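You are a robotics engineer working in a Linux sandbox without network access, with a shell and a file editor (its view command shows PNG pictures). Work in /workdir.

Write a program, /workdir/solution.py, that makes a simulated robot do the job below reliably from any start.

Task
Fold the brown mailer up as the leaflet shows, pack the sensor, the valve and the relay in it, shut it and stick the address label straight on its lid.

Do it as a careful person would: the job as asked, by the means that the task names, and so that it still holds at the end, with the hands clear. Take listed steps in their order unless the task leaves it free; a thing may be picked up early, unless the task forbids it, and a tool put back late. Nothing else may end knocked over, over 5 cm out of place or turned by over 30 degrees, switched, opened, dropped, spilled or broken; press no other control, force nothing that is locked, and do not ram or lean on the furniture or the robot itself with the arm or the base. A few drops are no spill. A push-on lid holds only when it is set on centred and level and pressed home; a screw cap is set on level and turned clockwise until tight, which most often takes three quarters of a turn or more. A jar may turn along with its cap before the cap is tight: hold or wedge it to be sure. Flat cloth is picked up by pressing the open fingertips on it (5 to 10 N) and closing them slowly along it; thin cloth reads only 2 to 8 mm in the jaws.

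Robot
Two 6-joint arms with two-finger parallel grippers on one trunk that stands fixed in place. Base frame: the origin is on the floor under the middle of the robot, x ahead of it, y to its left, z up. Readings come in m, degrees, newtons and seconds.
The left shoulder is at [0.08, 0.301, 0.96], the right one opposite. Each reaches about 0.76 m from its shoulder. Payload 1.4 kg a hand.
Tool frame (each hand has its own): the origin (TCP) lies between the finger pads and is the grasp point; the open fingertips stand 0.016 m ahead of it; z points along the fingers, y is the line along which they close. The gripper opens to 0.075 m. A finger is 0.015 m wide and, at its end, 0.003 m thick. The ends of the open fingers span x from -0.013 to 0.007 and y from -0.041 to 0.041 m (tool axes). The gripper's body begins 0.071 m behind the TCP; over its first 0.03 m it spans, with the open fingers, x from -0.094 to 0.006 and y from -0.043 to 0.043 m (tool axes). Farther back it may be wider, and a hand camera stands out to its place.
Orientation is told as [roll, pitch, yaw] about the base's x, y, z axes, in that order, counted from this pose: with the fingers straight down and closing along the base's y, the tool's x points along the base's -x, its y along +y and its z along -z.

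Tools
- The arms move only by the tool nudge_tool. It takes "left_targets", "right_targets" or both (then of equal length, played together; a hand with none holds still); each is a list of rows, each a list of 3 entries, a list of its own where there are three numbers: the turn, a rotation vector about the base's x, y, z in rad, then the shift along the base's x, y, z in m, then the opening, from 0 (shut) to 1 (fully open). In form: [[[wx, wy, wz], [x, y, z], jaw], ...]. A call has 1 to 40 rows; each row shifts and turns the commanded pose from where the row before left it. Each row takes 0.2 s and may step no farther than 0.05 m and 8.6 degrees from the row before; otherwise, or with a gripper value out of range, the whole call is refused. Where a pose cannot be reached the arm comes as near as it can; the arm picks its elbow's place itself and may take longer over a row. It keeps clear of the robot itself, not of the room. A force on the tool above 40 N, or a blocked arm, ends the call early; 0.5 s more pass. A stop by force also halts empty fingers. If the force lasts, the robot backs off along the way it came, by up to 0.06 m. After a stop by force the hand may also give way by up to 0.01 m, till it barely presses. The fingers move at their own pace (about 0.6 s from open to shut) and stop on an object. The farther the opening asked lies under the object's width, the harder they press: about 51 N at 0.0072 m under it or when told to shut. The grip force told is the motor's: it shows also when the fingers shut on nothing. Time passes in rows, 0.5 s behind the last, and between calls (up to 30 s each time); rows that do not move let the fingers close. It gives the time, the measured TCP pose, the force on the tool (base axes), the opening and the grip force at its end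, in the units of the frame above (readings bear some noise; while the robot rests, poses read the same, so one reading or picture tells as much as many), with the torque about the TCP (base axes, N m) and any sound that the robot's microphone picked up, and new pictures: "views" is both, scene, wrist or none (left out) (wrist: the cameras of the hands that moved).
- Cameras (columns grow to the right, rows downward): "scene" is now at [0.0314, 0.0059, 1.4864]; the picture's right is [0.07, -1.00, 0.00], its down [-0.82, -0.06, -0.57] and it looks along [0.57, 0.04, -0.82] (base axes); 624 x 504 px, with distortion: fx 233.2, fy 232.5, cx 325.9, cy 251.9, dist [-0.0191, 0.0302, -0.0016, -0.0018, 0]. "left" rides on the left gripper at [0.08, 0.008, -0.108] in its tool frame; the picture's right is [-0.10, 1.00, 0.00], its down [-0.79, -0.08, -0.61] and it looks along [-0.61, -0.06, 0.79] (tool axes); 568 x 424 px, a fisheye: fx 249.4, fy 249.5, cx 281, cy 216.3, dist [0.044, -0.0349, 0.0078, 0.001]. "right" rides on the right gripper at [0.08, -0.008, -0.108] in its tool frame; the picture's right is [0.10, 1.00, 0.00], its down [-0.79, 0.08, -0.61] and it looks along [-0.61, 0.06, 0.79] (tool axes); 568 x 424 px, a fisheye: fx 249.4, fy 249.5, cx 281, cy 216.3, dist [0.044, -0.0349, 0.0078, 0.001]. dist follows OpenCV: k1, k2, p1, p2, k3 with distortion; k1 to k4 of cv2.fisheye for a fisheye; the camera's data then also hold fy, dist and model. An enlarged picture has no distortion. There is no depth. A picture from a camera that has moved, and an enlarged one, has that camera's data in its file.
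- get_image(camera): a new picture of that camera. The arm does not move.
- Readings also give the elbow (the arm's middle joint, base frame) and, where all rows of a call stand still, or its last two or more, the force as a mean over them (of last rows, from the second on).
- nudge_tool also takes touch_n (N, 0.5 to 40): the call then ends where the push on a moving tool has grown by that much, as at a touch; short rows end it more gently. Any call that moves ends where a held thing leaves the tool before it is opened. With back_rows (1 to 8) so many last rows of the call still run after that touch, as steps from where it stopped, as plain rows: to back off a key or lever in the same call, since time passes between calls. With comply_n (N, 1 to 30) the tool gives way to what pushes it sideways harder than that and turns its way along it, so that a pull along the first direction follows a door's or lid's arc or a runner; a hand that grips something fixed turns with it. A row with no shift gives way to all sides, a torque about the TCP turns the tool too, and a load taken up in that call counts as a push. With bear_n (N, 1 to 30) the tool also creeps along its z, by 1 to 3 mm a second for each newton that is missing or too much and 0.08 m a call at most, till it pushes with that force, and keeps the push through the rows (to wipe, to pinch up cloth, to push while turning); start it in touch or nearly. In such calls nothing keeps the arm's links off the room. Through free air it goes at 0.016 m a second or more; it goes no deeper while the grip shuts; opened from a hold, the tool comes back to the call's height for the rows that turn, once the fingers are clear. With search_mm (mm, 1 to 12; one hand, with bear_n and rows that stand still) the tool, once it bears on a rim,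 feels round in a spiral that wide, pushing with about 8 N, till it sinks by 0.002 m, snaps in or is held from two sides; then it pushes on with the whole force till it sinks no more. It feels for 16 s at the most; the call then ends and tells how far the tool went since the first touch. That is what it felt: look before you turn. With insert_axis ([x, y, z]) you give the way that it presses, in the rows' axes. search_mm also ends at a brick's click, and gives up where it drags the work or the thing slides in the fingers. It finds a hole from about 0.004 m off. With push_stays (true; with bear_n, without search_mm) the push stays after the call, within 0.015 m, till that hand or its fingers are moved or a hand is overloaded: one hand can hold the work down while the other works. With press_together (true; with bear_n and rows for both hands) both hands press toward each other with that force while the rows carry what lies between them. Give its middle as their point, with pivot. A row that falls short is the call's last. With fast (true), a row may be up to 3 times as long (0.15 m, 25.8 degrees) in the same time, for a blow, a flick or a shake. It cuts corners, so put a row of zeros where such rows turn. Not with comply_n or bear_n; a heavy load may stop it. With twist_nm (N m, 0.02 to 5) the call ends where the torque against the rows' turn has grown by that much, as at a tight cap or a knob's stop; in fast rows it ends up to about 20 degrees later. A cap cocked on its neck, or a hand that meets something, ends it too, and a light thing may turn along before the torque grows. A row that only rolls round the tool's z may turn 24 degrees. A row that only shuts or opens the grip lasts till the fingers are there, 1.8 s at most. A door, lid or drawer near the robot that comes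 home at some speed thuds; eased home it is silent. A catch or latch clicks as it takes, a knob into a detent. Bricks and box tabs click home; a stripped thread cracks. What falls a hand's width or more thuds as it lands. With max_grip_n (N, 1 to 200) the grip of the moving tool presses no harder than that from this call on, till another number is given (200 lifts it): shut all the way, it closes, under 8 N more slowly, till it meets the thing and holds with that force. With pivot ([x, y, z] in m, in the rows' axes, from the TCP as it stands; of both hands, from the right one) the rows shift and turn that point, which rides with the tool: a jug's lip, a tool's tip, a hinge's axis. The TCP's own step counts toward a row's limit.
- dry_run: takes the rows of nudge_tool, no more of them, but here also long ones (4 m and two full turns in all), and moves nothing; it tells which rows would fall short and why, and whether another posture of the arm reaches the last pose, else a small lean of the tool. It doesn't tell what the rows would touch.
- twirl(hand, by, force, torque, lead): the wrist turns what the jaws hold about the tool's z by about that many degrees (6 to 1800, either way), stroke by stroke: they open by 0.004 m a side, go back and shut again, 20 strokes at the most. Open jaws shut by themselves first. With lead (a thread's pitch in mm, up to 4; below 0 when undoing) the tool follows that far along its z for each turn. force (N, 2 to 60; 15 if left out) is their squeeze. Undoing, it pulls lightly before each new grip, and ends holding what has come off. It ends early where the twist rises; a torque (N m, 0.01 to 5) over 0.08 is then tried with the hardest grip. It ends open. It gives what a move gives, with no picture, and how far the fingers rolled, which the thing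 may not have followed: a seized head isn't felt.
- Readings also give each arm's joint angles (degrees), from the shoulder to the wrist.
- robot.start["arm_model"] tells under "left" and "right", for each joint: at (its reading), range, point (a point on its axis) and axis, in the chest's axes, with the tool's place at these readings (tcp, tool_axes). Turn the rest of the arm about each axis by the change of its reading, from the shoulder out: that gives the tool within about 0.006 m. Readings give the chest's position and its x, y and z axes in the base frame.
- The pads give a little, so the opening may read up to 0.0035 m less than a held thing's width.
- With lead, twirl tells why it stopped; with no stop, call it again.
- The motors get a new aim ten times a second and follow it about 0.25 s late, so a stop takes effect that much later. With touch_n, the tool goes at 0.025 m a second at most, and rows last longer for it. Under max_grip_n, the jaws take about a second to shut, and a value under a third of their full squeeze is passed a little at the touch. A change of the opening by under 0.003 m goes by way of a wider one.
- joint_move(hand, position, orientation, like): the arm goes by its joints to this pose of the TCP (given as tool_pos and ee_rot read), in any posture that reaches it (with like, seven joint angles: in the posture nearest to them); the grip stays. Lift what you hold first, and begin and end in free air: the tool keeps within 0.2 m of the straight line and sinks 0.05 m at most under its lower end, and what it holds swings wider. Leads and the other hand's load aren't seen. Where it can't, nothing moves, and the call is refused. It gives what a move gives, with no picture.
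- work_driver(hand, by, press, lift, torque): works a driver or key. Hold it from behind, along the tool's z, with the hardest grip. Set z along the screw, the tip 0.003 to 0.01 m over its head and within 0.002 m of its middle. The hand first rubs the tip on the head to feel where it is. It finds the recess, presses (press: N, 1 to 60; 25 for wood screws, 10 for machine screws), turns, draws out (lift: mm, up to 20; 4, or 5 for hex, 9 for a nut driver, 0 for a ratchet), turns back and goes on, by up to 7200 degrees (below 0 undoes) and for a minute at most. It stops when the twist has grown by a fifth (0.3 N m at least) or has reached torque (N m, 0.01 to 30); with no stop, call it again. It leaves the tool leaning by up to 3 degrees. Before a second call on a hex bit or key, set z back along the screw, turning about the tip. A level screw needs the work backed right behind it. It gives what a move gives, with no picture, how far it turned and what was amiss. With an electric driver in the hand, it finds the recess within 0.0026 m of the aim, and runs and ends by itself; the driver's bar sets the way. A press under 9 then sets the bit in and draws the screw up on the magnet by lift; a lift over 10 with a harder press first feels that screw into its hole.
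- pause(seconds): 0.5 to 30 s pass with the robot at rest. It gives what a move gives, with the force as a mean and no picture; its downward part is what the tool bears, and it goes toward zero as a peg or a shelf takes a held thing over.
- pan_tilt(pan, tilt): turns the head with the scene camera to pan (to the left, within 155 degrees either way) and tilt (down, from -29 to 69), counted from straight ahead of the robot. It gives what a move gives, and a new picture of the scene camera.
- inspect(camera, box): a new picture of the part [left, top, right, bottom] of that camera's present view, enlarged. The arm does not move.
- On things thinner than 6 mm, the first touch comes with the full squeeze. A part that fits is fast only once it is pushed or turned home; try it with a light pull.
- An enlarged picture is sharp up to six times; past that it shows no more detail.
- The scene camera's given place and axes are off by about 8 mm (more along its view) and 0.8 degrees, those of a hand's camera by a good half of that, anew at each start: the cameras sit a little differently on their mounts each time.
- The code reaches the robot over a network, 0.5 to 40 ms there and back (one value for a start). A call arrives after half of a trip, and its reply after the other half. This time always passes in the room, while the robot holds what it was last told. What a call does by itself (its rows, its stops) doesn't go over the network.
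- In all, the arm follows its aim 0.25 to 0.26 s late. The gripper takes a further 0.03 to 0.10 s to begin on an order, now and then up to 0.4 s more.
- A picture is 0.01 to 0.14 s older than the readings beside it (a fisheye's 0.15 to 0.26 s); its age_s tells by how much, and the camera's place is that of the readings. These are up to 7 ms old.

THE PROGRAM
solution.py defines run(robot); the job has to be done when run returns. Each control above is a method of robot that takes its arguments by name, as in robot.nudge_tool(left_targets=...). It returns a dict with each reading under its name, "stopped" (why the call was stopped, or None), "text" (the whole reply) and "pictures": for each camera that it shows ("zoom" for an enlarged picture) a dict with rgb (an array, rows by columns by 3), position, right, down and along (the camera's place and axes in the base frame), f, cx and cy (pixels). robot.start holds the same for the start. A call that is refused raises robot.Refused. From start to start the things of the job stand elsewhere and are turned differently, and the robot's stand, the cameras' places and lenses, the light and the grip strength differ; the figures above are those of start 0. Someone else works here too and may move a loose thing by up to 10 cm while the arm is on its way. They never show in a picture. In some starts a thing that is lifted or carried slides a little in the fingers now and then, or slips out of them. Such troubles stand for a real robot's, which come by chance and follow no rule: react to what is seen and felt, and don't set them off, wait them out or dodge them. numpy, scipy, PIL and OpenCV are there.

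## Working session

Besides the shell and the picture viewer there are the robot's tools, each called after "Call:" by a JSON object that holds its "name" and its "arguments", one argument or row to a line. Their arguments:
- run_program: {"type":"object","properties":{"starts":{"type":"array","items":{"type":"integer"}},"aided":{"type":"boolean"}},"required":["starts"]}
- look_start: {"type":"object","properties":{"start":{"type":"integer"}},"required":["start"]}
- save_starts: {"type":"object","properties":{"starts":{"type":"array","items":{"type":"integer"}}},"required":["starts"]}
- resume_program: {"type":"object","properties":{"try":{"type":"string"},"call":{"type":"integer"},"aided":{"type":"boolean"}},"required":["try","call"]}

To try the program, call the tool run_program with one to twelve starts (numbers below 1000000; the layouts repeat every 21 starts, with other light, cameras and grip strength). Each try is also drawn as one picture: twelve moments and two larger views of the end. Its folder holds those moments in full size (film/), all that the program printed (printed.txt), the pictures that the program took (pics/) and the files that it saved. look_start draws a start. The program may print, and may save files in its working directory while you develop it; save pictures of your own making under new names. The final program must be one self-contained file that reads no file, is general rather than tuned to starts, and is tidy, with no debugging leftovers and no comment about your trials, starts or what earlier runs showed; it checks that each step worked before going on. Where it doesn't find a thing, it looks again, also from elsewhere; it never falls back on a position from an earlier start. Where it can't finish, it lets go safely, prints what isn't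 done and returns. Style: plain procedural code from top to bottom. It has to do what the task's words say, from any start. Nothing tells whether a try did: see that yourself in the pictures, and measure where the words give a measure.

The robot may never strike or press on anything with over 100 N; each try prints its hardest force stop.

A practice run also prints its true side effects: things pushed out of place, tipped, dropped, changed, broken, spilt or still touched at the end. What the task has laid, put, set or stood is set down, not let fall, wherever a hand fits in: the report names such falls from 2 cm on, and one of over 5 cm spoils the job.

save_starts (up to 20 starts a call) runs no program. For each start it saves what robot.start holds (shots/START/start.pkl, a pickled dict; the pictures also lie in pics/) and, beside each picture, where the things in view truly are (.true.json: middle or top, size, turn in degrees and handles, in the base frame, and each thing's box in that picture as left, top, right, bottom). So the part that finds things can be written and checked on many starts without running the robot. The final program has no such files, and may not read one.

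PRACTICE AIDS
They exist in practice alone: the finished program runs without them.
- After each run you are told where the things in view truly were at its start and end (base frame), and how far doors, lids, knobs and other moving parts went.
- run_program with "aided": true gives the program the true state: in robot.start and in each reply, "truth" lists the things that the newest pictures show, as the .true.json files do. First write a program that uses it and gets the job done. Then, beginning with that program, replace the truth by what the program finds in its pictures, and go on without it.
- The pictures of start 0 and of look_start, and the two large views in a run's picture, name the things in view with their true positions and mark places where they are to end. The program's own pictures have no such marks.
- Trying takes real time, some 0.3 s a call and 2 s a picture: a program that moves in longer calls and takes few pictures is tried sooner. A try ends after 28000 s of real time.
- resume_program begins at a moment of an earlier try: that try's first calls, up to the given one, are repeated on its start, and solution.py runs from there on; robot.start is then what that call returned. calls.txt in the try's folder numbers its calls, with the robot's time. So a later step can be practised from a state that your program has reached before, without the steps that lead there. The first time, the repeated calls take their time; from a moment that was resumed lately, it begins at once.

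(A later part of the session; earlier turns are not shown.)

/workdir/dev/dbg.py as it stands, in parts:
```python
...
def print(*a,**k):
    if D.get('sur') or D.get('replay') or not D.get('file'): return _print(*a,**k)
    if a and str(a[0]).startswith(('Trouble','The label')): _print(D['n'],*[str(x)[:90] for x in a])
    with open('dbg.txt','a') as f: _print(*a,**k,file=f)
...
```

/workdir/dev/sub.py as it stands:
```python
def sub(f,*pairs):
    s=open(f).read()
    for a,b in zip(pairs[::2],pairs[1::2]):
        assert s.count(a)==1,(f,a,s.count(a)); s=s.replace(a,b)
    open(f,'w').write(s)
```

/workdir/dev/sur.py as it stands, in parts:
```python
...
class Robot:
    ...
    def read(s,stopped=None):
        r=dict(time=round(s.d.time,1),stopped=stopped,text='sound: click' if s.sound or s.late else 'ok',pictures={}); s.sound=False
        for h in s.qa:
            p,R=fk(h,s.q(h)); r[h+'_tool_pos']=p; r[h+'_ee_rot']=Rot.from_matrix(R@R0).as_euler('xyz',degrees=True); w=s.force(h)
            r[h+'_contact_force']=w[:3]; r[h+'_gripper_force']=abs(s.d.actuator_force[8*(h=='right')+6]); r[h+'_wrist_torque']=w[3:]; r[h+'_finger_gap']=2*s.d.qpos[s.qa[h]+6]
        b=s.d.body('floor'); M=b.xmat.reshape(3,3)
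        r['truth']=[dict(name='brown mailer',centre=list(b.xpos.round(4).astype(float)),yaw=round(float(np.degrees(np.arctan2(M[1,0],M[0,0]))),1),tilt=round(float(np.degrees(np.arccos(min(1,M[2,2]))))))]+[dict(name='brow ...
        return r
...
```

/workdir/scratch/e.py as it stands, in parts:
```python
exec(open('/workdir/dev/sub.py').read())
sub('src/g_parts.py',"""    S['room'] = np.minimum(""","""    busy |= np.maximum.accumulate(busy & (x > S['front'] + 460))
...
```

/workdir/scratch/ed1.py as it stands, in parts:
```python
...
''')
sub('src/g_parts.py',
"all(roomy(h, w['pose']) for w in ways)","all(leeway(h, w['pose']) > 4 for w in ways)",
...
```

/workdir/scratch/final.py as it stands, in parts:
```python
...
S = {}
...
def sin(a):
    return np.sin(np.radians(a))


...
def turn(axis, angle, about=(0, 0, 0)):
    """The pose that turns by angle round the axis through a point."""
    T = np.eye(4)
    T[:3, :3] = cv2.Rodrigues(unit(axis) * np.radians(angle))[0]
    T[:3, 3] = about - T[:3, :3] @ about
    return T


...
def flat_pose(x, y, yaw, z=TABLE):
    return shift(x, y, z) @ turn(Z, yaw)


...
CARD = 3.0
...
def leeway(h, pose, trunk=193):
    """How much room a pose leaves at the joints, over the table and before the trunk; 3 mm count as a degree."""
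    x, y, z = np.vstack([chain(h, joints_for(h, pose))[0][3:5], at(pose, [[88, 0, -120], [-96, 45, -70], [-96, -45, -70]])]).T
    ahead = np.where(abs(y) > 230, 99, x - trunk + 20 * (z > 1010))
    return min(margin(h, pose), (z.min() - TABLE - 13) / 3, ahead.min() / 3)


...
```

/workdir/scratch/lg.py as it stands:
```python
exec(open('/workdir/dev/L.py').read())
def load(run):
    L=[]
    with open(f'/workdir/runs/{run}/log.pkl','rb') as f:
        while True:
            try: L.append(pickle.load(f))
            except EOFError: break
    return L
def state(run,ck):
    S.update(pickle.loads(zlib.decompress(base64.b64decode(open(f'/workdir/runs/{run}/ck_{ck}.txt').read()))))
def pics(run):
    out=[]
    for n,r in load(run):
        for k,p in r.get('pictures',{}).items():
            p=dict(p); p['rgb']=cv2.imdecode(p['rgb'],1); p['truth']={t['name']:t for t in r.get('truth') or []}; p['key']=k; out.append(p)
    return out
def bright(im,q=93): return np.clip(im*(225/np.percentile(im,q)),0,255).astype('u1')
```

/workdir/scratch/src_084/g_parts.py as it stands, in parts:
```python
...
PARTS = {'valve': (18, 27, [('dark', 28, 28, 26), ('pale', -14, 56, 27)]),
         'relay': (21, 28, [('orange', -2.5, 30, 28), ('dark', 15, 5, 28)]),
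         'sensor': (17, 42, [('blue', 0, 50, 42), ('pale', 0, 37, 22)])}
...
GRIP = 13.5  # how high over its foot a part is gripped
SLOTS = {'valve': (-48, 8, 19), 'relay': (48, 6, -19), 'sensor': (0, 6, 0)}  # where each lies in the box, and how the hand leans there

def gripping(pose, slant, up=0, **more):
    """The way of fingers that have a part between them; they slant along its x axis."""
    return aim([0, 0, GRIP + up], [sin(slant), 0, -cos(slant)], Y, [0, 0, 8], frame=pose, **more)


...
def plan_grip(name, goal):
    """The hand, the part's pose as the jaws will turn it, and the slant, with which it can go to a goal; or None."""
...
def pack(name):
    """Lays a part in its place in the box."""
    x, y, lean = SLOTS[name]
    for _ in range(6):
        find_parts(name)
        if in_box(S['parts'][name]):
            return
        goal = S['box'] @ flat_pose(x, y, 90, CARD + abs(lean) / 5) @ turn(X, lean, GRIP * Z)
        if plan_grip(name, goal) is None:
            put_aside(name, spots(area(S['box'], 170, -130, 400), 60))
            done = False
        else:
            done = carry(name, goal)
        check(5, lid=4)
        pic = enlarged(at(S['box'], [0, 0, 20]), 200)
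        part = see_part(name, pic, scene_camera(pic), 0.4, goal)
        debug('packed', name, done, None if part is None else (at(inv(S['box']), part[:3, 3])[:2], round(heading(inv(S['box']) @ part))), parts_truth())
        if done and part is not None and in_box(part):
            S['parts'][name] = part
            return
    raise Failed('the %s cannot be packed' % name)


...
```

```bash
cd /workdir && cat > scratch/ed.py <<'E'
exec(open('/workdir/dev/sub.py').read())
sub('src/g_parts.py',
"""SLOTS = {'valve': (-48, 8, 19), 'relay': (48, 6, -19), 'sensor': (0, 6, 0)}""","""SLOTS = {'sensor': (-41, 6, 19), 'valve': (48, 6, -19), 'relay': (7, 6, 0)}""",
"""CARD + abs(lean) / 5)""","""CARD + PARTS[name][1] * abs(sin(lean)) / 2)""")
E
python3 scratch/ed.py; cat > scratch/t.py <<'E'
exec(open('/workdir/scratch/lg.py').read())
for r in (309,297,294,298):
  state(f'083_start{r}',10)
  for name,(x,y,lean) in SLOTS.items():
    goal = S['box'] @ flat_pose(x, y, 90, CARD + PARTS[name][1] * abs(sin(lean)) / 2) @ turn(X, lean, GRIP * Z)
    p=plan_grip(name,goal); print(r,name,p and p[2],[round(leeway('left',gripping(goal,35,u)['pose'])) for u in (0,30)],end=' | ')
  print()
E
python3 scratch/t.py; python3 dev/final.py && cp solution.py scratch/final_085.py && rm -rf scratch/src_085 && cp -r src scratch/src_085 && python3 -c "import solution"; head -30 solution.py; grep -n -i "#.*\(start\|trial\|run \|layout\)" solution.py; rm -rf runs/08[0-2]_*/film
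```

```text
309 sensor 35 [21, 28] | 309 valve 35 [20, 28] | 309 relay None [19, 28] | 
297 sensor 35 [21, 29] | 297 valve 35 [20, 29] | 297 relay 35 [19, 29] | 
294 sensor 35 [21, 30] | 294 valve 35 [20, 29] | 294 relay 35 [19, 29] | 
298 sensor 35 [21, 29] | 298 valve 35 [20, 29] | 298 relay 35 [19, 29] | 
2403 lines; long: []
"""Folds the mailer, packs the valve, the relay and the sensor in it, shuts it and sticks the address label on its lid.

The cameras fit a model of the mailer's panels to what they see. That gives its pose, its folds and the true places of the
hands; after each step it tells whether the step has worked. The steps are listed in STEPS, near the end.
"""
import itertools
import re

import numpy as np
import cv2
from scipy.optimize import least_squares
from scipy.spatial.transform import Rotation

# Lengths are in mm, angles in degrees, forces in N. A pose is a 4 x 4 matrix.

TABLE = 740.0
SIDE = {'left': 1, 'right': -1}
S = {}


# ---------------------------------------------------------------- geometry

def sin(a):
    return np.sin(np.radians(a))


def cos(a):
    return np.cos(np.radians(a))
```

Call:
{"name": "run_program", "arguments": {
  "starts": [21000,42002,63006,84009,105010,126012,147016,168018,189020,210015,231004,252014]
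}}

```text
start 21000: the program ran to its end; ended at 625 s after 391 calls; force stops 0; side effects: spare relay on the floor; spare relay was dropped, not set down; picture: runs/085_start21000/film.png
truly, at the start (base frame, m): brown mailer middle [0.409, 0.076, 0.741], turned -54.0 degrees; sensor middle [0.376, 0.499, 0.748], turned 24.0 degrees; brown mailer inside top [0.413, 0.078, 0.743], turned -54.0 degrees; valve middle [0.571, 0.357, 0.749], turned 37.0 degrees; relay middle [0.295, 0.419, 0.75], turned 100.0 degrees; address label middle [0.511, -0.193, 0.815], turned -111.0 degrees; brown mailer left inner wall middle [0.293, 0.235, 0.741], turned to 0.0 degrees (shut 90.0, open 0.0); brown mailer left wall top middle [0.314, 0.207, 0.741], turned to 0.0 degrees (shut 90.0, open 0.0); brown mailer left outer wall middle [0.335, 0.178, 0.741], turned to -0.0 degrees (shut 90.0, open 0.0); brown mailer left back ear middle [0.413, 0.223, 0.741], turned to 0.0 degrees (shut 90.0, open 0.0); brown mailer left lid wing middle [0.493, 0.269, 0.741], turned to 0.0 degrees (shut 90.0, open 0.0); brown mailer left front ear middle [0.268, 0.116, 0.741], turned to -0.0 degrees (shut 90.0, open 0.0); label feeder middle [0.546, -0.206, 0.777], turned -111.0 degrees; brown mailer back wall middle [0.483, 0.13, 0.741], turned to -0.0 degrees (shut 90.0, open 0.0); brown mailer lid middle [0.556, 0.183, 0.741], turned to -0.0 degrees (shut 90.0, open 0.0); brown mailer front wall middle [0.336, 0.022, 0.741], turned to 0.0 degrees (shut 90.0, open 0.0)
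truly, at the end (base frame, m): brown mailer middle [0.417, 0.004, 0.741], turned -91.0 degrees; sensor middle [0.418, 0.057, 0.751], turned 0.0 degrees; brown mailer inside top [0.421, 0.004, 0.743], turned -91.0 degrees; valve middle [0.418, -0.046, 0.752], turned -4.0 degrees; relay middle [-0.016, 0.36, 0.014], turned 102.0 degrees; address label middle [0.511, -0.193, 0.815], turned -111.0 degrees; brown mailer left wall top middle [0.419, 0.094, 0.807], turned to 88.8 degrees (shut 90.0, open 0.0); brown mailer left lid wing middle [0.491, 0.109, 0.864], turned to 0.1 degrees (shut 90.0, open 0.0); brown mailer left outer wall middle [0.419, 0.097, 0.774], turned to 89.6 degrees (shut 90.0, open 0.0); brown mailer left inner wall middle [0.419, 0.09, 0.775], turned to 90.6 degrees (shut 90.0, open 0.0); brown mailer right wall top middle [0.416, -0.086, 0.807], turned to 87.9 degrees (shut 90.0, open 0.0); brown mailer right lid wing middle [0.487, -0.103, 0.864], turned to 0.2 degrees (shut 90.0, open 0.0); label feeder middle [0.546, -0.206, 0.777], turned -111.0 degrees; brown mailer left back ear middle [0.455, 0.093, 0.775], turned to 89.5 degrees (shut 90.0, open 0.0); brown mailer right outer wall middle [0.416, -0.09, 0.774], turned to 89.6 degrees (shut 90.0, open 0.0); brown mailer right inner wall middle [0.416, -0.082, 0.775], turned to 91.5 degrees (shut 90.0, open 0.0)
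truly, parts that move: brown mailer left inner wall turns from 90 (shut) to 0 (open) degrees: 0 at the start, 0 to 104 on the way, 90.6 at the end; brown mailer left wall top turns from 90 (shut) to 0 (open) degrees: 0 at the start, 0 to 90.6 on the way, 88.8 at the end; brown mailer left outer wall turns from 90 (shut) to 0 (open) degrees: -0 at the start, -0 to 90.4 on the way, 89.6 at the end; brown mailer left back ear turns from 90 (shut) to 0 (open) degrees: 0 at the start, 0 to 172 on the way, 89.5 at the end; brown mailer left lid wing turns from 90 (shut) to 0 (open) degrees: 0 at the start, 0 to 0.1 on the way, 0.1 at the end; brown mailer left front ear turns from 90 (shut) to 0 (open) degrees: -0 at the start, -78.3 to 172 on the way, 89.5 at the end; brown mailer back wall turns from 90 (shut) to 0 (open) degrees: -0 at the start, -0.1 to 88.9 on the way, 84.1 at the end; brown mailer lid turns from 90 (shut) to 0 (open) degrees: -0 at the start, -0.1 to 0.2 on the way, -0.1 at the end
Trouble: the relay is not to be seen
Trouble: the relay is not to be seen
Trouble: the relay is not to be seen
Trouble: the relay is not to be seen
Not done: packing the relay, placing the packed box, the wings, squaring the wings, the tuck flap, shutting the lid, squaring the box, sticking the label on, a straight label

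start 42002: the program ran to its end; ended at 1026 s after 534 calls; force stops 1, the hardest at 40 N; side effects: none; picture: runs/085_start42002/film.png
truly, at the start (base frame, m): brown mailer middle [0.354, 0.08, 0.741], turned -106.0 degrees; sensor middle [0.54, 0.234, 0.748], turned 23.0 degrees; brown mailer inside top [0.358, 0.079, 0.743], turned -106.0 degrees; valve middle [0.318, 0.438, 0.749], turned -50.0 degrees; relay middle [0.483, 0.371, 0.75], turned -16.0 degrees; address label middle [0.435, -0.265, 0.815], turned -116.0 degrees; brown mailer right front ear middle [0.235, -0.007, 0.741], turned to -0.0 degrees (shut 90.0, open 0.0); brown mailer right outer wall middle [0.319, -0.041, 0.741], turned to -0.0 degrees (shut 90.0, open 0.0); brown mailer right wall top middle [0.31, -0.075, 0.741], turned to 0.0 degrees (shut 90.0, open 0.0); brown mailer right inner wall middle [0.3, -0.109, 0.741], turned to 0.0 degrees (shut 90.0, open 0.0); brown mailer left front ear middle [0.3, 0.217, 0.741], turned to -0.0 degrees (shut 90.0, open 0.0); brown mailer front wall middle [0.267, 0.105, 0.741], turned to 0.0 degrees (shut 90.0, open 0.0); brown mailer left wall top middle [0.399, 0.236, 0.741], turned to 0.0 degrees (shut 90.0, open 0.0); brown mailer left outer wall middle [0.389, 0.201, 0.741], turned to -0.0 degrees (shut 90.0, open 0.0); brown mailer left inner wall middle [0.409, 0.27, 0.741], turned to 0.0 degrees (shut 90.0, open 0.0); brown mailer right back ear middle [0.409, -0.056, 0.741], turned to 0.0 degrees (shut 90.0, open 0.0)
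truly, at the end (base frame, m): brown mailer middle [0.411, 0.019, 0.741], turned -89.0 degrees; address label middle [0.411, -0.001, 0.806], turned -88.0 degrees; label feeder middle [0.469, -0.281, 0.777], turned -116.0 degrees; brown mailer left wall top middle [0.41, 0.109, 0.807], turned to 87.7 degrees (shut 90.0, open 0.0); brown mailer left outer wall middle [0.41, 0.112, 0.774], turned to 89.6 degrees (shut 90.0, open 0.0); brown mailer left inner wall middle [0.41, 0.105, 0.775], turned to 91.7 degrees (shut 90.0, open 0.0); brown mailer left lid wing middle [0.413, 0.1, 0.78], turned to 91.3 degrees (shut 90.0, open 0.0); brown mailer right wall top middle [0.413, -0.071, 0.807], turned to 88.0 degrees (shut 90.0, open 0.0); brown mailer right outer wall middle [0.413, -0.075, 0.774], turned to 89.6 degrees (shut 90.0, open 0.0); brown mailer right inner wall middle [0.413, -0.068, 0.775], turned to 91.4 degrees (shut 90.0, open 0.0); brown mailer right lid wing middle [0.415, -0.062, 0.78], turned to 92.1 degrees (shut 90.0, open 0.0); brown mailer front wall middle [0.353, 0.018, 0.774], turned to 91.1 degrees (shut 90.0, open 0.0); brown mailer tuck flap middle [0.356, 0.018, 0.773], turned to 86.5 degrees (shut 90.0, open 0.0); brown mailer lid middle [0.414, 0.019, 0.804], turned to 93.0 degrees (shut 90.0, open 0.0)
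truly, parts that move: brown mailer right front ear turns from 90 (shut) to 0 (open) degrees: -0 at the start, -78.8 to 172 on the way, 89.5 at the end; brown mailer right outer wall turns from 90 (shut) to 0 (open) degrees: -0 at the start, -0 to 90.4 on the way, 89.6 at the end; brown mailer right wall top turns from 90 (shut) to 0 (open) degrees: 0 at the start, 0 to 99.2 on the way, 88 at the end; brown mailer right inner wall turns from 90 (shut) to 0 (open) degrees: 0 at the start, 0 to 113.5 on the way, 91.4 at the end; brown mailer left front ear turns from 90 (shut) to 0 (open) degrees: -0 at the start, -78.8 to 172 on the way, 89.5 at the end; brown mailer front wall turns from 90 (shut) to 0 (open) degrees: 0 at the start, 0 to 162 on the way, 91.1 at the end; brown mailer left wall top turns from 90 (shut) to 0 (open) degrees: 0 at the start, 0 to 90.4 on the way, 87.7 at the end; brown mailer left outer wall turns from 90 (shut) to 0 (open) degrees: -0 at the start, -0 to 90.4 on the way, 89.6 at the end
The label lies 2 mm and 1.4 degrees off its place.
The mailer is folded, packed, shut and labelled.

start 63006: the program ran to its end; ended at 1098 s after 564 calls; force stops 0; side effects: none; picture: runs/085_start63006/film.png
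truly, at the start (base frame, m): brown mailer middle [0.448, -0.119, 0.741], turned 51.0 degrees; sensor middle [0.36, 0.202, 0.748], turned 98.0 degrees; brown mailer inside top [0.445, -0.116, 0.743], turned 51.0 degrees; valve middle [0.519, 0.158, 0.749], turned 111.0 degrees; relay middle [0.578, 0.236, 0.75], turned -174.0 degrees; address label middle [0.571, -0.378, 0.815], turned -83.0 degrees; brown mailer left outer wall middle [0.368, -0.216, 0.741], turned to -0.0 degrees (shut 90.0, open 0.0); brown mailer left wall top middle [0.345, -0.244, 0.741], turned to 0.0 degrees (shut 90.0, open 0.0); brown mailer left back ear middle [0.305, -0.152, 0.741], turned to 0.0 degrees (shut 90.0, open 0.0); brown mailer left inner wall middle [0.323, -0.271, 0.741], turned to 0.0 degrees (shut 90.0, open 0.0); brown mailer left front ear middle [0.444, -0.266, 0.741], turned to -0.0 degrees (shut 90.0, open 0.0); brown mailer back wall middle [0.377, -0.061, 0.741], turned to -0.0 degrees (shut 90.0, open 0.0); brown mailer left lid wing middle [0.24, -0.086, 0.741], turned to 0.0 degrees (shut 90.0, open 0.0); brown mailer front wall middle [0.519, -0.177, 0.741], turned to 0.0 degrees (shut 90.0, open 0.0); brown mailer lid middle [0.307, -0.004, 0.741], turned to -0.0 degrees (shut 90.0, open 0.0); brown mailer right back ear middle [0.452, 0.028, 0.741], turned to 0.0 degrees (shut 90.0, open 0.0)
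truly, at the end (base frame, m): brown mailer middle [0.403, -0.011, 0.741], turned -91.0 degrees; address label middle [0.403, -0.032, 0.806], turned -91.0 degrees; brown mailer right wall top middle [0.402, -0.101, 0.807], turned to 86.5 degrees (shut 90.0, open 0.0); brown mailer right outer wall middle [0.402, -0.105, 0.774], turned to 89.6 degrees (shut 90.0, open 0.0); brown mailer right inner wall middle [0.402, -0.098, 0.775], turned to 92.9 degrees (shut 90.0, open 0.0); brown mailer right lid wing middle [0.406, -0.094, 0.78], turned to 89.1 degrees (shut 90.0, open 0.0); brown mailer right back ear middle [0.436, -0.102, 0.774], turned to 89.5 degrees (shut 90.0, open 0.0); label feeder middle [0.608, -0.373, 0.777], turned -83.0 degrees; brown mailer left wall top middle [0.405, 0.079, 0.807], turned to 87.2 degrees (shut 90.0, open 0.0); brown mailer left outer wall middle [0.405, 0.082, 0.774], turned to 89.6 degrees (shut 90.0, open 0.0); brown mailer left inner wall middle [0.405, 0.075, 0.775], turned to 92.1 degrees (shut 90.0, open 0.0); brown mailer left lid wing middle [0.409, 0.071, 0.78], turned to 89.2 degrees (shut 90.0, open 0.0); brown mailer left back ear middle [0.439, 0.078, 0.774], turned to 89.5 degrees (shut 90.0, open 0.0); brown mailer front wall middle [0.345, -0.01, 0.774], turned to 91.1 degrees (shut 90.0, open 0.0); brown mailer tuck flap middle [0.349, -0.01, 0.773], turned to 84.9 degrees (shut 90.0, open 0.0); brown mailer lid middle [0.407, -0.011, 0.804], turned to 94.4 degrees (shut 90.0, open 0.0)
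truly, parts that move: brown mailer left outer wall turns from 90 (shut) to 0 (open) degrees: -0 at the start, -0 to 90.4 on the way, 89.6 at the end; brown mailer left wall top turns from 90 (shut) to 0 (open) degrees: 0 at the start, 0 to 98.6 on the way, 87.2 at the end; brown mailer left back ear turns from 90 (shut) to 0 (open) degrees: 0 at the start, 0 to 172 on the way, 89.5 at the end; brown mailer left inner wall turns from 90 (shut) to 0 (open) degrees: 0 at the start, 0 to 109.7 on the way, 92.1 at the end; brown mailer left front ear turns from 90 (shut) to 0 (open) degrees: -0 at the start, -78.8 to 172 on the way, 89.5 at the end; brown mailer back wall turns from 90 (shut) to 0 (open) degrees: -0 at the start, -1.5 to 91.2 on the way, 87.9 at the end; brown mailer left lid wing turns from 90 (shut) to 0 (open) degrees: 0 at the start, 0 to 172 on the way, 89.2 at the end; brown mailer front wall turns from 90 (shut) to 0 (open) degrees: 0 at the start, 0 to 161.8 on the way, 91.1 at the end
The label lies 3 mm and 0.1 degrees off its place.
The mailer is folded, packed, shut and labelled.

start 84009: the program ran to its end; ended at 994 s after 526 calls; force stops 0; side effects: none; picture: runs/085_start84009/film.png
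truly, at the start (base frame, m): brown mailer middle [0.371, -0.023, 0.741], turned -95.0 degrees; sensor middle [0.407, 0.294, 0.748], turned -88.0 degrees; brown mailer inside top [0.375, -0.024, 0.743], turned -95.0 degrees; valve middle [0.479, 0.212, 0.749], turned -100.0 degrees; relay middle [0.33, 0.267, 0.75], turned 9.0 degrees; address label middle [0.569, -0.414, 0.815], turned -105.0 degrees; brown mailer right front ear middle [0.271, -0.131, 0.741], turned to -0.0 degrees (shut 90.0, open 0.0); brown mailer left inner wall middle [0.389, 0.173, 0.741], turned to 0.0 degrees (shut 90.0, open 0.0); brown mailer right outer wall middle [0.36, -0.149, 0.741], turned to -0.0 degrees (shut 90.0, open 0.0); brown mailer left wall top middle [0.386, 0.138, 0.741], turned to 0.0 degrees (shut 90.0, open 0.0); brown mailer right wall top middle [0.357, -0.185, 0.741], turned to 0.0 degrees (shut 90.0, open 0.0); brown mailer left outer wall middle [0.383, 0.102, 0.741], turned to -0.0 degrees (shut 90.0, open 0.0); brown mailer left front ear middle [0.292, 0.1, 0.741], turned to -0.0 degrees (shut 90.0, open 0.0); brown mailer front wall middle [0.28, -0.015, 0.741], turned to 0.0 degrees (shut 90.0, open 0.0); brown mailer right inner wall middle [0.353, -0.22, 0.741], turned to 0.0 degrees (shut 90.0, open 0.0); brown mailer right back ear middle [0.451, -0.147, 0.741], turned to 0.0 degrees (shut 90.0, open 0.0)
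truly, at the end (base frame, m): brown mailer middle [0.407, -0.014, 0.741], turned -92.0 degrees; address label middle [0.406, -0.036, 0.806], turned -91.0 degrees; brown mailer right wall top middle [0.404, -0.104, 0.807], turned to 87.9 degrees (shut 90.0, open 0.0); brown mailer right outer wall middle [0.404, -0.108, 0.774], turned to 89.6 degrees (shut 90.0, open 0.0); brown mailer right inner wall middle [0.404, -0.101, 0.775], turned to 91.5 degrees (shut 90.0, open 0.0); brown mailer right lid wing middle [0.409, -0.096, 0.78], turned to 90.9 degrees (shut 90.0, open 0.0); brown mailer right back ear middle [0.438, -0.106, 0.774], turned to 89.5 degrees (shut 90.0, open 0.0); label feeder middle [0.605, -0.423, 0.777], turned -105.0 degrees; brown mailer left wall top middle [0.41, 0.076, 0.807], turned to 87.8 degrees (shut 90.0, open 0.0); brown mailer left outer wall middle [0.411, 0.079, 0.774], turned to 89.6 degrees (shut 90.0, open 0.0); brown mailer left inner wall middle [0.41, 0.072, 0.775], turned to 91.6 degrees (shut 90.0, open 0.0); brown mailer left lid wing middle [0.415, 0.068, 0.78], turned to 89.2 degrees (shut 90.0, open 0.0); brown mailer left back ear middle [0.445, 0.074, 0.774], turned to 89.8 degrees (shut 90.0, open 0.0); brown mailer front wall middle [0.349, -0.012, 0.774], turned to 91.1 degrees (shut 90.0, open 0.0); brown mailer tuck flap middle [0.353, -0.012, 0.773], turned to 84.0 degrees (shut 90.0, open 0.0); brown mailer lid middle [0.412, -0.014, 0.804], turned to 95.2 degrees (shut 90.0, open 0.0)
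truly, parts that move: brown mailer right front ear turns from 90 (shut) to 0 (open) degrees: -0 at the start, -77.1 to 172 on the way, 89.5 at the end; brown mailer left inner wall turns from 90 (shut) to 0 (open) degrees: 0 at the start, 0 to 102 on the way, 91.6 at the end; brown mailer right outer wall turns from 90 (shut) to 0 (open) degrees: -0 at the start, -0 to 90.5 on the way, 89.6 at the end; brown mailer left wall top turns from 90 (shut) to 0 (open) degrees: 0 at the start, 0 to 98.4 on the way, 87.8 at the end; brown mailer right wall top turns from 90 (shut) to 0 (open) degrees: 0 at the start, 0 to 90.7 on the way, 87.9 at the end; brown mailer left outer wall turns from 90 (shut) to 0 (open) degrees: -0 at the start, -0 to 90.4 on the way, 89.6 at the end; brown mailer left front ear turns from 90 (shut) to 0 (open) degrees: -0 at the start, -77.1 to 172 on the way, 89.5 at the end; brown mailer front wall turns from 90 (shut) to 0 (open) degrees: 0 at the start, 0 to 161.3 on the way, 91.1 at the end
The label lies 5 mm and 0.7 degrees off its place.
The mailer is folded, packed, shut and labelled.

start 105010: the program ran to its end; ended at 1084 s after 572 calls; force stops 0; side effects: none; picture: runs/085_start105010/film.png
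truly, at the start (base frame, m): brown mailer middle [0.495, 0.05, 0.741], turned 144.0 degrees; sensor middle [0.477, 0.463, 0.748], turned -39.0 degrees; brown mailer inside top [0.493, 0.046, 0.743], turned 144.0 degrees; valve middle [0.413, 0.331, 0.749], turned 20.0 degrees; relay middle [0.593, 0.321, 0.75], turned 124.0 degrees; address label middle [0.558, -0.38, 0.815], turned -82.0 degrees; brown mailer right lid wing middle [0.302, -0.036, 0.741], turned to -0.0 degrees (shut 90.0, open 0.0); brown mailer lid middle [0.389, -0.098, 0.741], turned to -0.0 degrees (shut 90.0, open 0.0); brown mailer tuck flap middle [0.338, -0.167, 0.741], turned to -0.0 degrees (shut 90.0, open 0.0); brown mailer right back ear middle [0.348, 0.045, 0.741], turned to -0.0 degrees (shut 90.0, open 0.0); brown mailer back wall middle [0.441, -0.025, 0.741], turned to -0.0 degrees (shut 90.0, open 0.0); brown mailer right outer wall middle [0.393, 0.123, 0.741], turned to -0.0 degrees (shut 90.0, open 0.0); brown mailer right wall top middle [0.364, 0.144, 0.741], turned to -0.0 degrees (shut 90.0, open 0.0); brown mailer left lid wing middle [0.474, -0.16, 0.741], turned to 0.0 degrees (shut 90.0, open 0.0); brown mailer right inner wall middle [0.335, 0.165, 0.741], turned to -0.0 degrees (shut 90.0, open 0.0); brown mailer left back ear middle [0.536, -0.092, 0.741], turned to 0.0 degrees (shut 90.0, open 0.0)
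truly, at the end (base frame, m): brown mailer middle [0.406, 0.016, 0.741], turned -94.0 degrees; address label middle [0.406, -0.006, 0.806], turned -94.0 degrees; brown mailer left wall top middle [0.413, 0.106, 0.807], turned to 87.5 degrees (shut 90.0, open 0.0); brown mailer left outer wall middle [0.413, 0.109, 0.774], turned to 89.6 degrees (shut 90.0, open 0.0); brown mailer right wall top middle [0.4, -0.074, 0.807], turned to 88.0 degrees (shut 90.0, open 0.0); brown mailer left inner wall middle [0.413, 0.102, 0.775], turned to 91.9 degrees (shut 90.0, open 0.0); label feeder middle [0.595, -0.375, 0.777], turned -82.0 degrees; brown mailer left lid wing middle [0.415, 0.097, 0.78], turned to 90.6 degrees (shut 90.0, open 0.0); brown mailer right outer wall middle [0.4, -0.078, 0.774], turned to 89.6 degrees (shut 90.0, open 0.0); brown mailer right inner wall middle [0.4, -0.071, 0.775], turned to 91.4 degrees (shut 90.0, open 0.0); brown mailer right lid wing middle [0.404, -0.066, 0.78], turned to 91.7 degrees (shut 90.0, open 0.0); brown mailer front wall middle [0.348, 0.02, 0.774], turned to 91.1 degrees (shut 90.0, open 0.0); brown mailer tuck flap middle [0.352, 0.019, 0.773], turned to 86.0 degrees (shut 90.0, open 0.0); brown mailer lid middle [0.409, 0.015, 0.804], turned to 93.4 degrees (shut 90.0, open 0.0)
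truly, parts that move: brown mailer right lid wing turns from 90 (shut) to 0 (open) degrees: -0 at the start, -0 to 172 on the way, 91.7 at the end; brown mailer lid turns from 90 (shut) to 0 (open) degrees: -0 at the start, -24.3 to 93.5 on the way, 93.4 at the end; brown mailer tuck flap turns from 90 (shut) to 0 (open) degrees: -0 at the start, -0 to 117.1 on the way, 86 at the end; brown mailer right back ear turns from 90 (shut) to 0 (open) degrees: -0 at the start, -0 to 172 on the way, 89.5 at the end; brown mailer back wall turns from 90 (shut) to 0 (open) degrees: -0 at the start, -0.4 to 91.2 on the way, 88.8 at the end; brown mailer right outer wall turns from 90 (shut) to 0 (open) degrees: -0 at the start, -0 to 90.4 on the way, 89.6 at the end; brown mailer right wall top turns from 90 (shut) to 0 (open) degrees: -0 at the start, -0.1 to 99 on the way, 88 at the end; brown mailer left lid wing turns from 90 (shut) to 0 (open) degrees: 0 at the start, 0 to 172 on the way, 90.6 at the end
The label lies 4 mm and 0.6 degrees off its place.
The mailer is folded, packed, shut and labelled.

start 126012: the program ran to its end; ended at 976 s after 509 calls; force stops 1, the hardest at 40 N; side effects: none; picture: runs/085_start126012/film.png
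truly, at the start (base frame, m): brown mailer middle [0.434, -0.038, 0.741], turned -122.0 degrees; sensor middle [0.343, 0.166, 0.748], turned 138.0 degrees; brown mailer inside top [0.438, -0.04, 0.743], turned -122.0 degrees; valve middle [0.352, 0.286, 0.749], turned 103.0 degrees; relay middle [0.612, 0.298, 0.75], turned 16.0 degrees; address label middle [0.389, -0.476, 0.815], turned -60.0 degrees; brown mailer right wall top middle [0.349, -0.175, 0.741], turned to 0.0 degrees (shut 90.0, open 0.0); brown mailer right outer wall middle [0.368, -0.145, 0.741], turned to -0.0 degrees (shut 90.0, open 0.0); brown mailer right inner wall middle [0.33, -0.205, 0.741], turned to 0.0 degrees (shut 90.0, open 0.0); brown mailer right back ear middle [0.449, -0.184, 0.741], turned to 0.0 degrees (shut 90.0, open 0.0); brown mailer right front ear middle [0.296, -0.089, 0.741], turned to -0.0 degrees (shut 90.0, open 0.0); brown mailer back wall middle [0.512, -0.086, 0.741], turned to -0.0 degrees (shut 90.0, open 0.0); brown mailer front wall middle [0.357, 0.01, 0.741], turned to 0.0 degrees (shut 90.0, open 0.0); brown mailer right lid wing middle [0.533, -0.224, 0.741], turned to 0.0 degrees (shut 90.0, open 0.0); brown mailer left front ear middle [0.419, 0.108, 0.741], turned to -0.0 degrees (shut 90.0, open 0.0); brown mailer lid middle [0.588, -0.134, 0.741], turned to -0.0 degrees (shut 90.0, open 0.0)
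truly, at the end (base frame, m): brown mailer middle [0.402, -0.028, 0.741], turned -85.0 degrees; address label middle [0.404, -0.046, 0.806], turned -84.0 degrees; label feeder middle [0.422, -0.458, 0.777], turned -60.0 degrees; brown mailer right wall top middle [0.41, -0.118, 0.807], turned to 86.4 degrees (shut 90.0, open 0.0); brown mailer right outer wall middle [0.41, -0.121, 0.774], turned to 89.6 degrees (shut 90.0, open 0.0); brown mailer right inner wall middle [0.41, -0.114, 0.775], turned to 92.9 degrees (shut 90.0, open 0.0); brown mailer right lid wing middle [0.414, -0.109, 0.78], turned to 91.6 degrees (shut 90.0, open 0.0); brown mailer left wall top middle [0.393, 0.062, 0.807], turned to 87.9 degrees (shut 90.0, open 0.0); brown mailer right back ear middle [0.444, -0.115, 0.774], turned to 89.5 degrees (shut 90.0, open 0.0); brown mailer left outer wall middle [0.393, 0.065, 0.774], turned to 89.6 degrees (shut 90.0, open 0.0); brown mailer left inner wall middle [0.394, 0.058, 0.775], turned to 91.5 degrees (shut 90.0, open 0.0); brown mailer left lid wing middle [0.398, 0.054, 0.78], turned to 89.3 degrees (shut 90.0, open 0.0); brown mailer left back ear middle [0.427, 0.065, 0.774], turned to 89.8 degrees (shut 90.0, open 0.0); brown mailer front wall middle [0.344, -0.033, 0.774], turned to 91.1 degrees (shut 90.0, open 0.0); brown mailer tuck flap middle [0.347, -0.033, 0.773], turned to 85.0 degrees (shut 90.0, open 0.0); brown mailer lid middle [0.406, -0.028, 0.804], turned to 94.4 degrees (shut 90.0, open 0.0)
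truly, parts that move: brown mailer right wall top turns from 90 (shut) to 0 (open) degrees: 0 at the start, 0 to 90.5 on the way, 86.4 at the end; brown mailer right outer wall turns from 90 (shut) to 0 (open) degrees: -0 at the start, -0 to 90.4 on the way, 89.6 at the end; brown mailer right inner wall turns from 90 (shut) to 0 (open) degrees: 0 at the start, 0 to 115.1 on the way, 92.9 at the end; brown mailer right back ear turns from 90 (shut) to 0 (open) degrees: 0 at the start, 0 to 172 on the way, 89.5 at the end; brown mailer right front ear turns from 90 (shut) to 0 (open) degrees: -0 at the start, -78.2 to 172 on the way, 89.5 at the end; brown mailer back wall turns from 90 (shut) to 0 (open) degrees: -0 at the start, -0.2 to 91.2 on the way, 87.9 at the end; brown mailer front wall turns from 90 (shut) to 0 (open) degrees: 0 at the start, 0 to 161.3 on the way, 91.1 at the end; brown mailer right lid wing turns from 90 (shut) to 0 (open) degrees: 0 at the start, 0 to 172 on the way, 91.6 at the end
The label lies 2 mm and 0.0 degrees off its place.
The mailer is folded, packed, shut and labelled.

start 147016: the program ran to its end; ended at 953 s after 504 calls; force stops 0; side effects: none; picture: runs/085_start147016/film.png
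truly, at the start (base frame, m): brown mailer middle [0.309, 0.081, 0.741], turned -77.0 degrees; sensor middle [0.476, 0.338, 0.748], turned -85.0 degrees; brown mailer inside top [0.313, 0.082, 0.743], turned -77.0 degrees; valve middle [0.293, 0.368, 0.749], turned 66.0 degrees; relay middle [0.398, 0.353, 0.75], turned -64.0 degrees; address label middle [0.533, -0.23, 0.815], turned -115.0 degrees; brown mailer right front ear middle [0.249, -0.053, 0.741], turned to -0.0 degrees (shut 90.0, open 0.0); brown mailer right outer wall middle [0.339, -0.042, 0.741], turned to -0.0 degrees (shut 90.0, open 0.0); brown mailer front wall middle [0.221, 0.06, 0.741], turned to 0.0 degrees (shut 90.0, open 0.0); brown mailer right wall top middle [0.347, -0.076, 0.741], turned to 0.0 degrees (shut 90.0, open 0.0); brown mailer right inner wall middle [0.355, -0.111, 0.741], turned to 0.0 degrees (shut 90.0, open 0.0); brown mailer left inner wall middle [0.263, 0.273, 0.741], turned to 0.0 degrees (shut 90.0, open 0.0); brown mailer right back ear middle [0.424, -0.011, 0.741], turned to 0.0 degrees (shut 90.0, open 0.0); brown mailer left wall top middle [0.272, 0.238, 0.741], turned to 0.0 degrees (shut 90.0, open 0.0); brown mailer back wall middle [0.398, 0.102, 0.741], turned to -0.0 degrees (shut 90.0, open 0.0); brown mailer left outer wall middle [0.28, 0.204, 0.741], turned to -0.0 degrees (shut 90.0, open 0.0)
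truly, at the end (base frame, m): brown mailer middle [0.411, 0.0, 0.741], turned -87.0 degrees; address label middle [0.416, -0.022, 0.806], turned -86.0 degrees; brown mailer left wall top middle [0.406, 0.091, 0.807], turned to 87.1 degrees (shut 90.0, open 0.0); brown mailer left outer wall middle [0.406, 0.094, 0.774], turned to 89.6 degrees (shut 90.0, open 0.0); brown mailer right wall top middle [0.415, -0.09, 0.807], turned to 87.6 degrees (shut 90.0, open 0.0); brown mailer left inner wall middle [0.406, 0.087, 0.775], turned to 92.3 degrees (shut 90.0, open 0.0); label feeder middle [0.567, -0.246, 0.777], turned -115.0 degrees; brown mailer left lid wing middle [0.412, 0.083, 0.78], turned to 89.2 degrees (shut 90.0, open 0.0); brown mailer right outer wall middle [0.415, -0.093, 0.774], turned to 89.6 degrees (shut 90.0, open 0.0); brown mailer left back ear middle [0.44, 0.092, 0.774], turned to 89.8 degrees (shut 90.0, open 0.0); brown mailer right inner wall middle [0.415, -0.086, 0.775], turned to 91.8 degrees (shut 90.0, open 0.0); brown mailer right lid wing middle [0.42, -0.081, 0.78], turned to 90.6 degrees (shut 90.0, open 0.0); brown mailer right back ear middle [0.449, -0.088, 0.774], turned to 89.5 degrees (shut 90.0, open 0.0); brown mailer front wall middle [0.352, -0.003, 0.774], turned to 91.1 degrees (shut 90.0, open 0.0); brown mailer tuck flap middle [0.357, -0.002, 0.773], turned to 84.2 degrees (shut 90.0, open 0.0); brown mailer lid middle [0.415, 0.001, 0.804], turned to 95.1 degrees (shut 90.0, open 0.0)
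truly, parts that move: brown mailer right front ear turns from 90 (shut) to 0 (open) degrees: -0 at the start, -78.9 to 172 on the way, 89.5 at the end; brown mailer right outer wall turns from 90 (shut) to 0 (open) degrees: -0 at the start, -0 to 90.5 on the way, 89.6 at the end; brown mailer front wall turns from 90 (shut) to 0 (open) degrees: 0 at the start, 0 to 162 on the way, 91.1 at the end; brown mailer right wall top turns from 90 (shut) to 0 (open) degrees: 0 at the start, 0 to 98.7 on the way, 87.6 at the end; brown mailer right inner wall turns from 90 (shut) to 0 (open) degrees: 0 at the start, 0 to 112.2 on the way, 91.8 at the end; brown mailer left inner wall turns from 90 (shut) to 0 (open) degrees: 0 at the start, 0 to 109.7 on the way, 92.3 at the end; brown mailer right back ear turns from 90 (shut) to 0 (open) degrees: 0 at the start, 0 to 172 on the way, 89.5 at the end; brown mailer left wall top turns from 90 (shut) to 0 (open) degrees: 0 at the start, 0 to 90.7 on the way, 87.1 at the end
The label lies 5 mm and 1.0 degrees off its place.
The mailer is folded, packed, shut and labelled.

start 168018: the program ran to its end; ended at 974 s after 500 calls; force stops 0; side effects: none; picture: runs/085_start168018/film.png
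truly, at the start (base frame, m): brown mailer middle [0.328, 0.038, 0.741], turned -60.0 degrees; sensor middle [0.407, 0.38, 0.748], turned 40.0 degrees; brown mailer inside top [0.332, 0.04, 0.743], turned -60.0 degrees; valve middle [0.319, 0.337, 0.749], turned -57.0 degrees; relay middle [0.505, 0.307, 0.75], turned -98.0 degrees; address label middle [0.465, -0.396, 0.815], turned -53.0 degrees; brown mailer front wall middle [0.249, -0.008, 0.741], turned to 0.0 degrees (shut 90.0, open 0.0); brown mailer right front ear middle [0.308, -0.108, 0.741], turned to -0.0 degrees (shut 90.0, open 0.0); brown mailer right outer wall middle [0.391, -0.072, 0.741], turned to -0.0 degrees (shut 90.0, open 0.0); brown mailer right wall top middle [0.409, -0.103, 0.741], turned to 0.0 degrees (shut 90.0, open 0.0); brown mailer left back ear middle [0.349, 0.183, 0.741], turned to 0.0 degrees (shut 90.0, open 0.0); brown mailer left inner wall middle [0.23, 0.209, 0.741], turned to 0.0 degrees (shut 90.0, open 0.0); brown mailer left front ear middle [0.192, 0.094, 0.741], turned to -0.0 degrees (shut 90.0, open 0.0); brown mailer left wall top middle [0.248, 0.178, 0.741], turned to -0.0 degrees (shut 90.0, open 0.0); brown mailer left outer wall middle [0.266, 0.147, 0.741], turned to -0.0 degrees (shut 90.0, open 0.0); brown mailer right inner wall middle [0.426, -0.133, 0.741], turned to 0.0 degrees (shut 90.0, open 0.0)
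truly, at the end (base frame, m): brown mailer middle [0.406, -0.024, 0.741], turned -85.0 degrees; address label middle [0.41, -0.044, 0.806], turned -83.0 degrees; label feeder middle [0.495, -0.373, 0.777], turned -53.0 degrees; brown mailer right wall top middle [0.414, -0.114, 0.807], turned to 87.3 degrees (shut 90.0, open 0.0); brown mailer left wall top middle [0.398, 0.066, 0.807], turned to 87.6 degrees (shut 90.0, open 0.0); brown mailer right outer wall middle [0.414, -0.117, 0.774], turned to 89.6 degrees (shut 90.0, open 0.0); brown mailer left outer wall middle [0.398, 0.069, 0.774], turned to 89.6 degrees (shut 90.0, open 0.0); brown mailer right inner wall middle [0.413, -0.11, 0.775], turned to 92.1 degrees (shut 90.0, open 0.0); brown mailer right lid wing middle [0.417, -0.104, 0.78], turned to 92.7 degrees (shut 90.0, open 0.0); brown mailer left inner wall middle [0.398, 0.062, 0.775], turned to 91.8 degrees (shut 90.0, open 0.0); brown mailer left lid wing middle [0.403, 0.058, 0.78], turned to 89.2 degrees (shut 90.0, open 0.0); brown mailer left back ear middle [0.432, 0.069, 0.774], turned to 89.7 degrees (shut 90.0, open 0.0); brown mailer front wall middle [0.348, -0.029, 0.774], turned to 91.1 degrees (shut 90.0, open 0.0); brown mailer tuck flap middle [0.351, -0.029, 0.773], turned to 85.1 degrees (shut 90.0, open 0.0); brown mailer lid middle [0.41, -0.024, 0.804], turned to 94.2 degrees (shut 90.0, open 0.0)
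truly, parts that move: brown mailer front wall turns from 90 (shut) to 0 (open) degrees: 0 at the start, 0 to 161.5 on the way, 91.1 at the end; brown mailer right front ear turns from 90 (shut) to 0 (open) degrees: -0 at the start, -78.2 to 172 on the way, 89.5 at the end; brown mailer right outer wall turns from 90 (shut) to 0 (open) degrees: -0 at the start, -0 to 90.4 on the way, 89.6 at the end; brown mailer right wall top turns from 90 (shut) to 0 (open) degrees: 0 at the start, 0 to 98.7 on the way, 87.3 at the end; brown mailer left back ear turns from 90 (shut) to 0 (open) degrees: 0 at the start, 0 to 172 on the way, 89.7 at the end; brown mailer left inner wall turns from 90 (shut) to 0 (open) degrees: 0 at the start, 0 to 108.2 on the way, 91.8 at the end; brown mailer left front ear turns from 90 (shut) to 0 (open) degrees: -0 at the start, -78.2 to 172 on the way, 89.5 at the end; brown mailer left wall top turns from 90 (shut) to 0 (open) degrees: -0 at the start, -0 to 90.4 on the way, 87.6 at the end
The label lies 2 mm and 1.5 degrees off its place.
The mailer is folded, packed, shut and labelled.

start 189020: the program ran to its end; ended at 949 s after 498 calls; force stops 0; side effects: none; picture: runs/085_start189020/film.png
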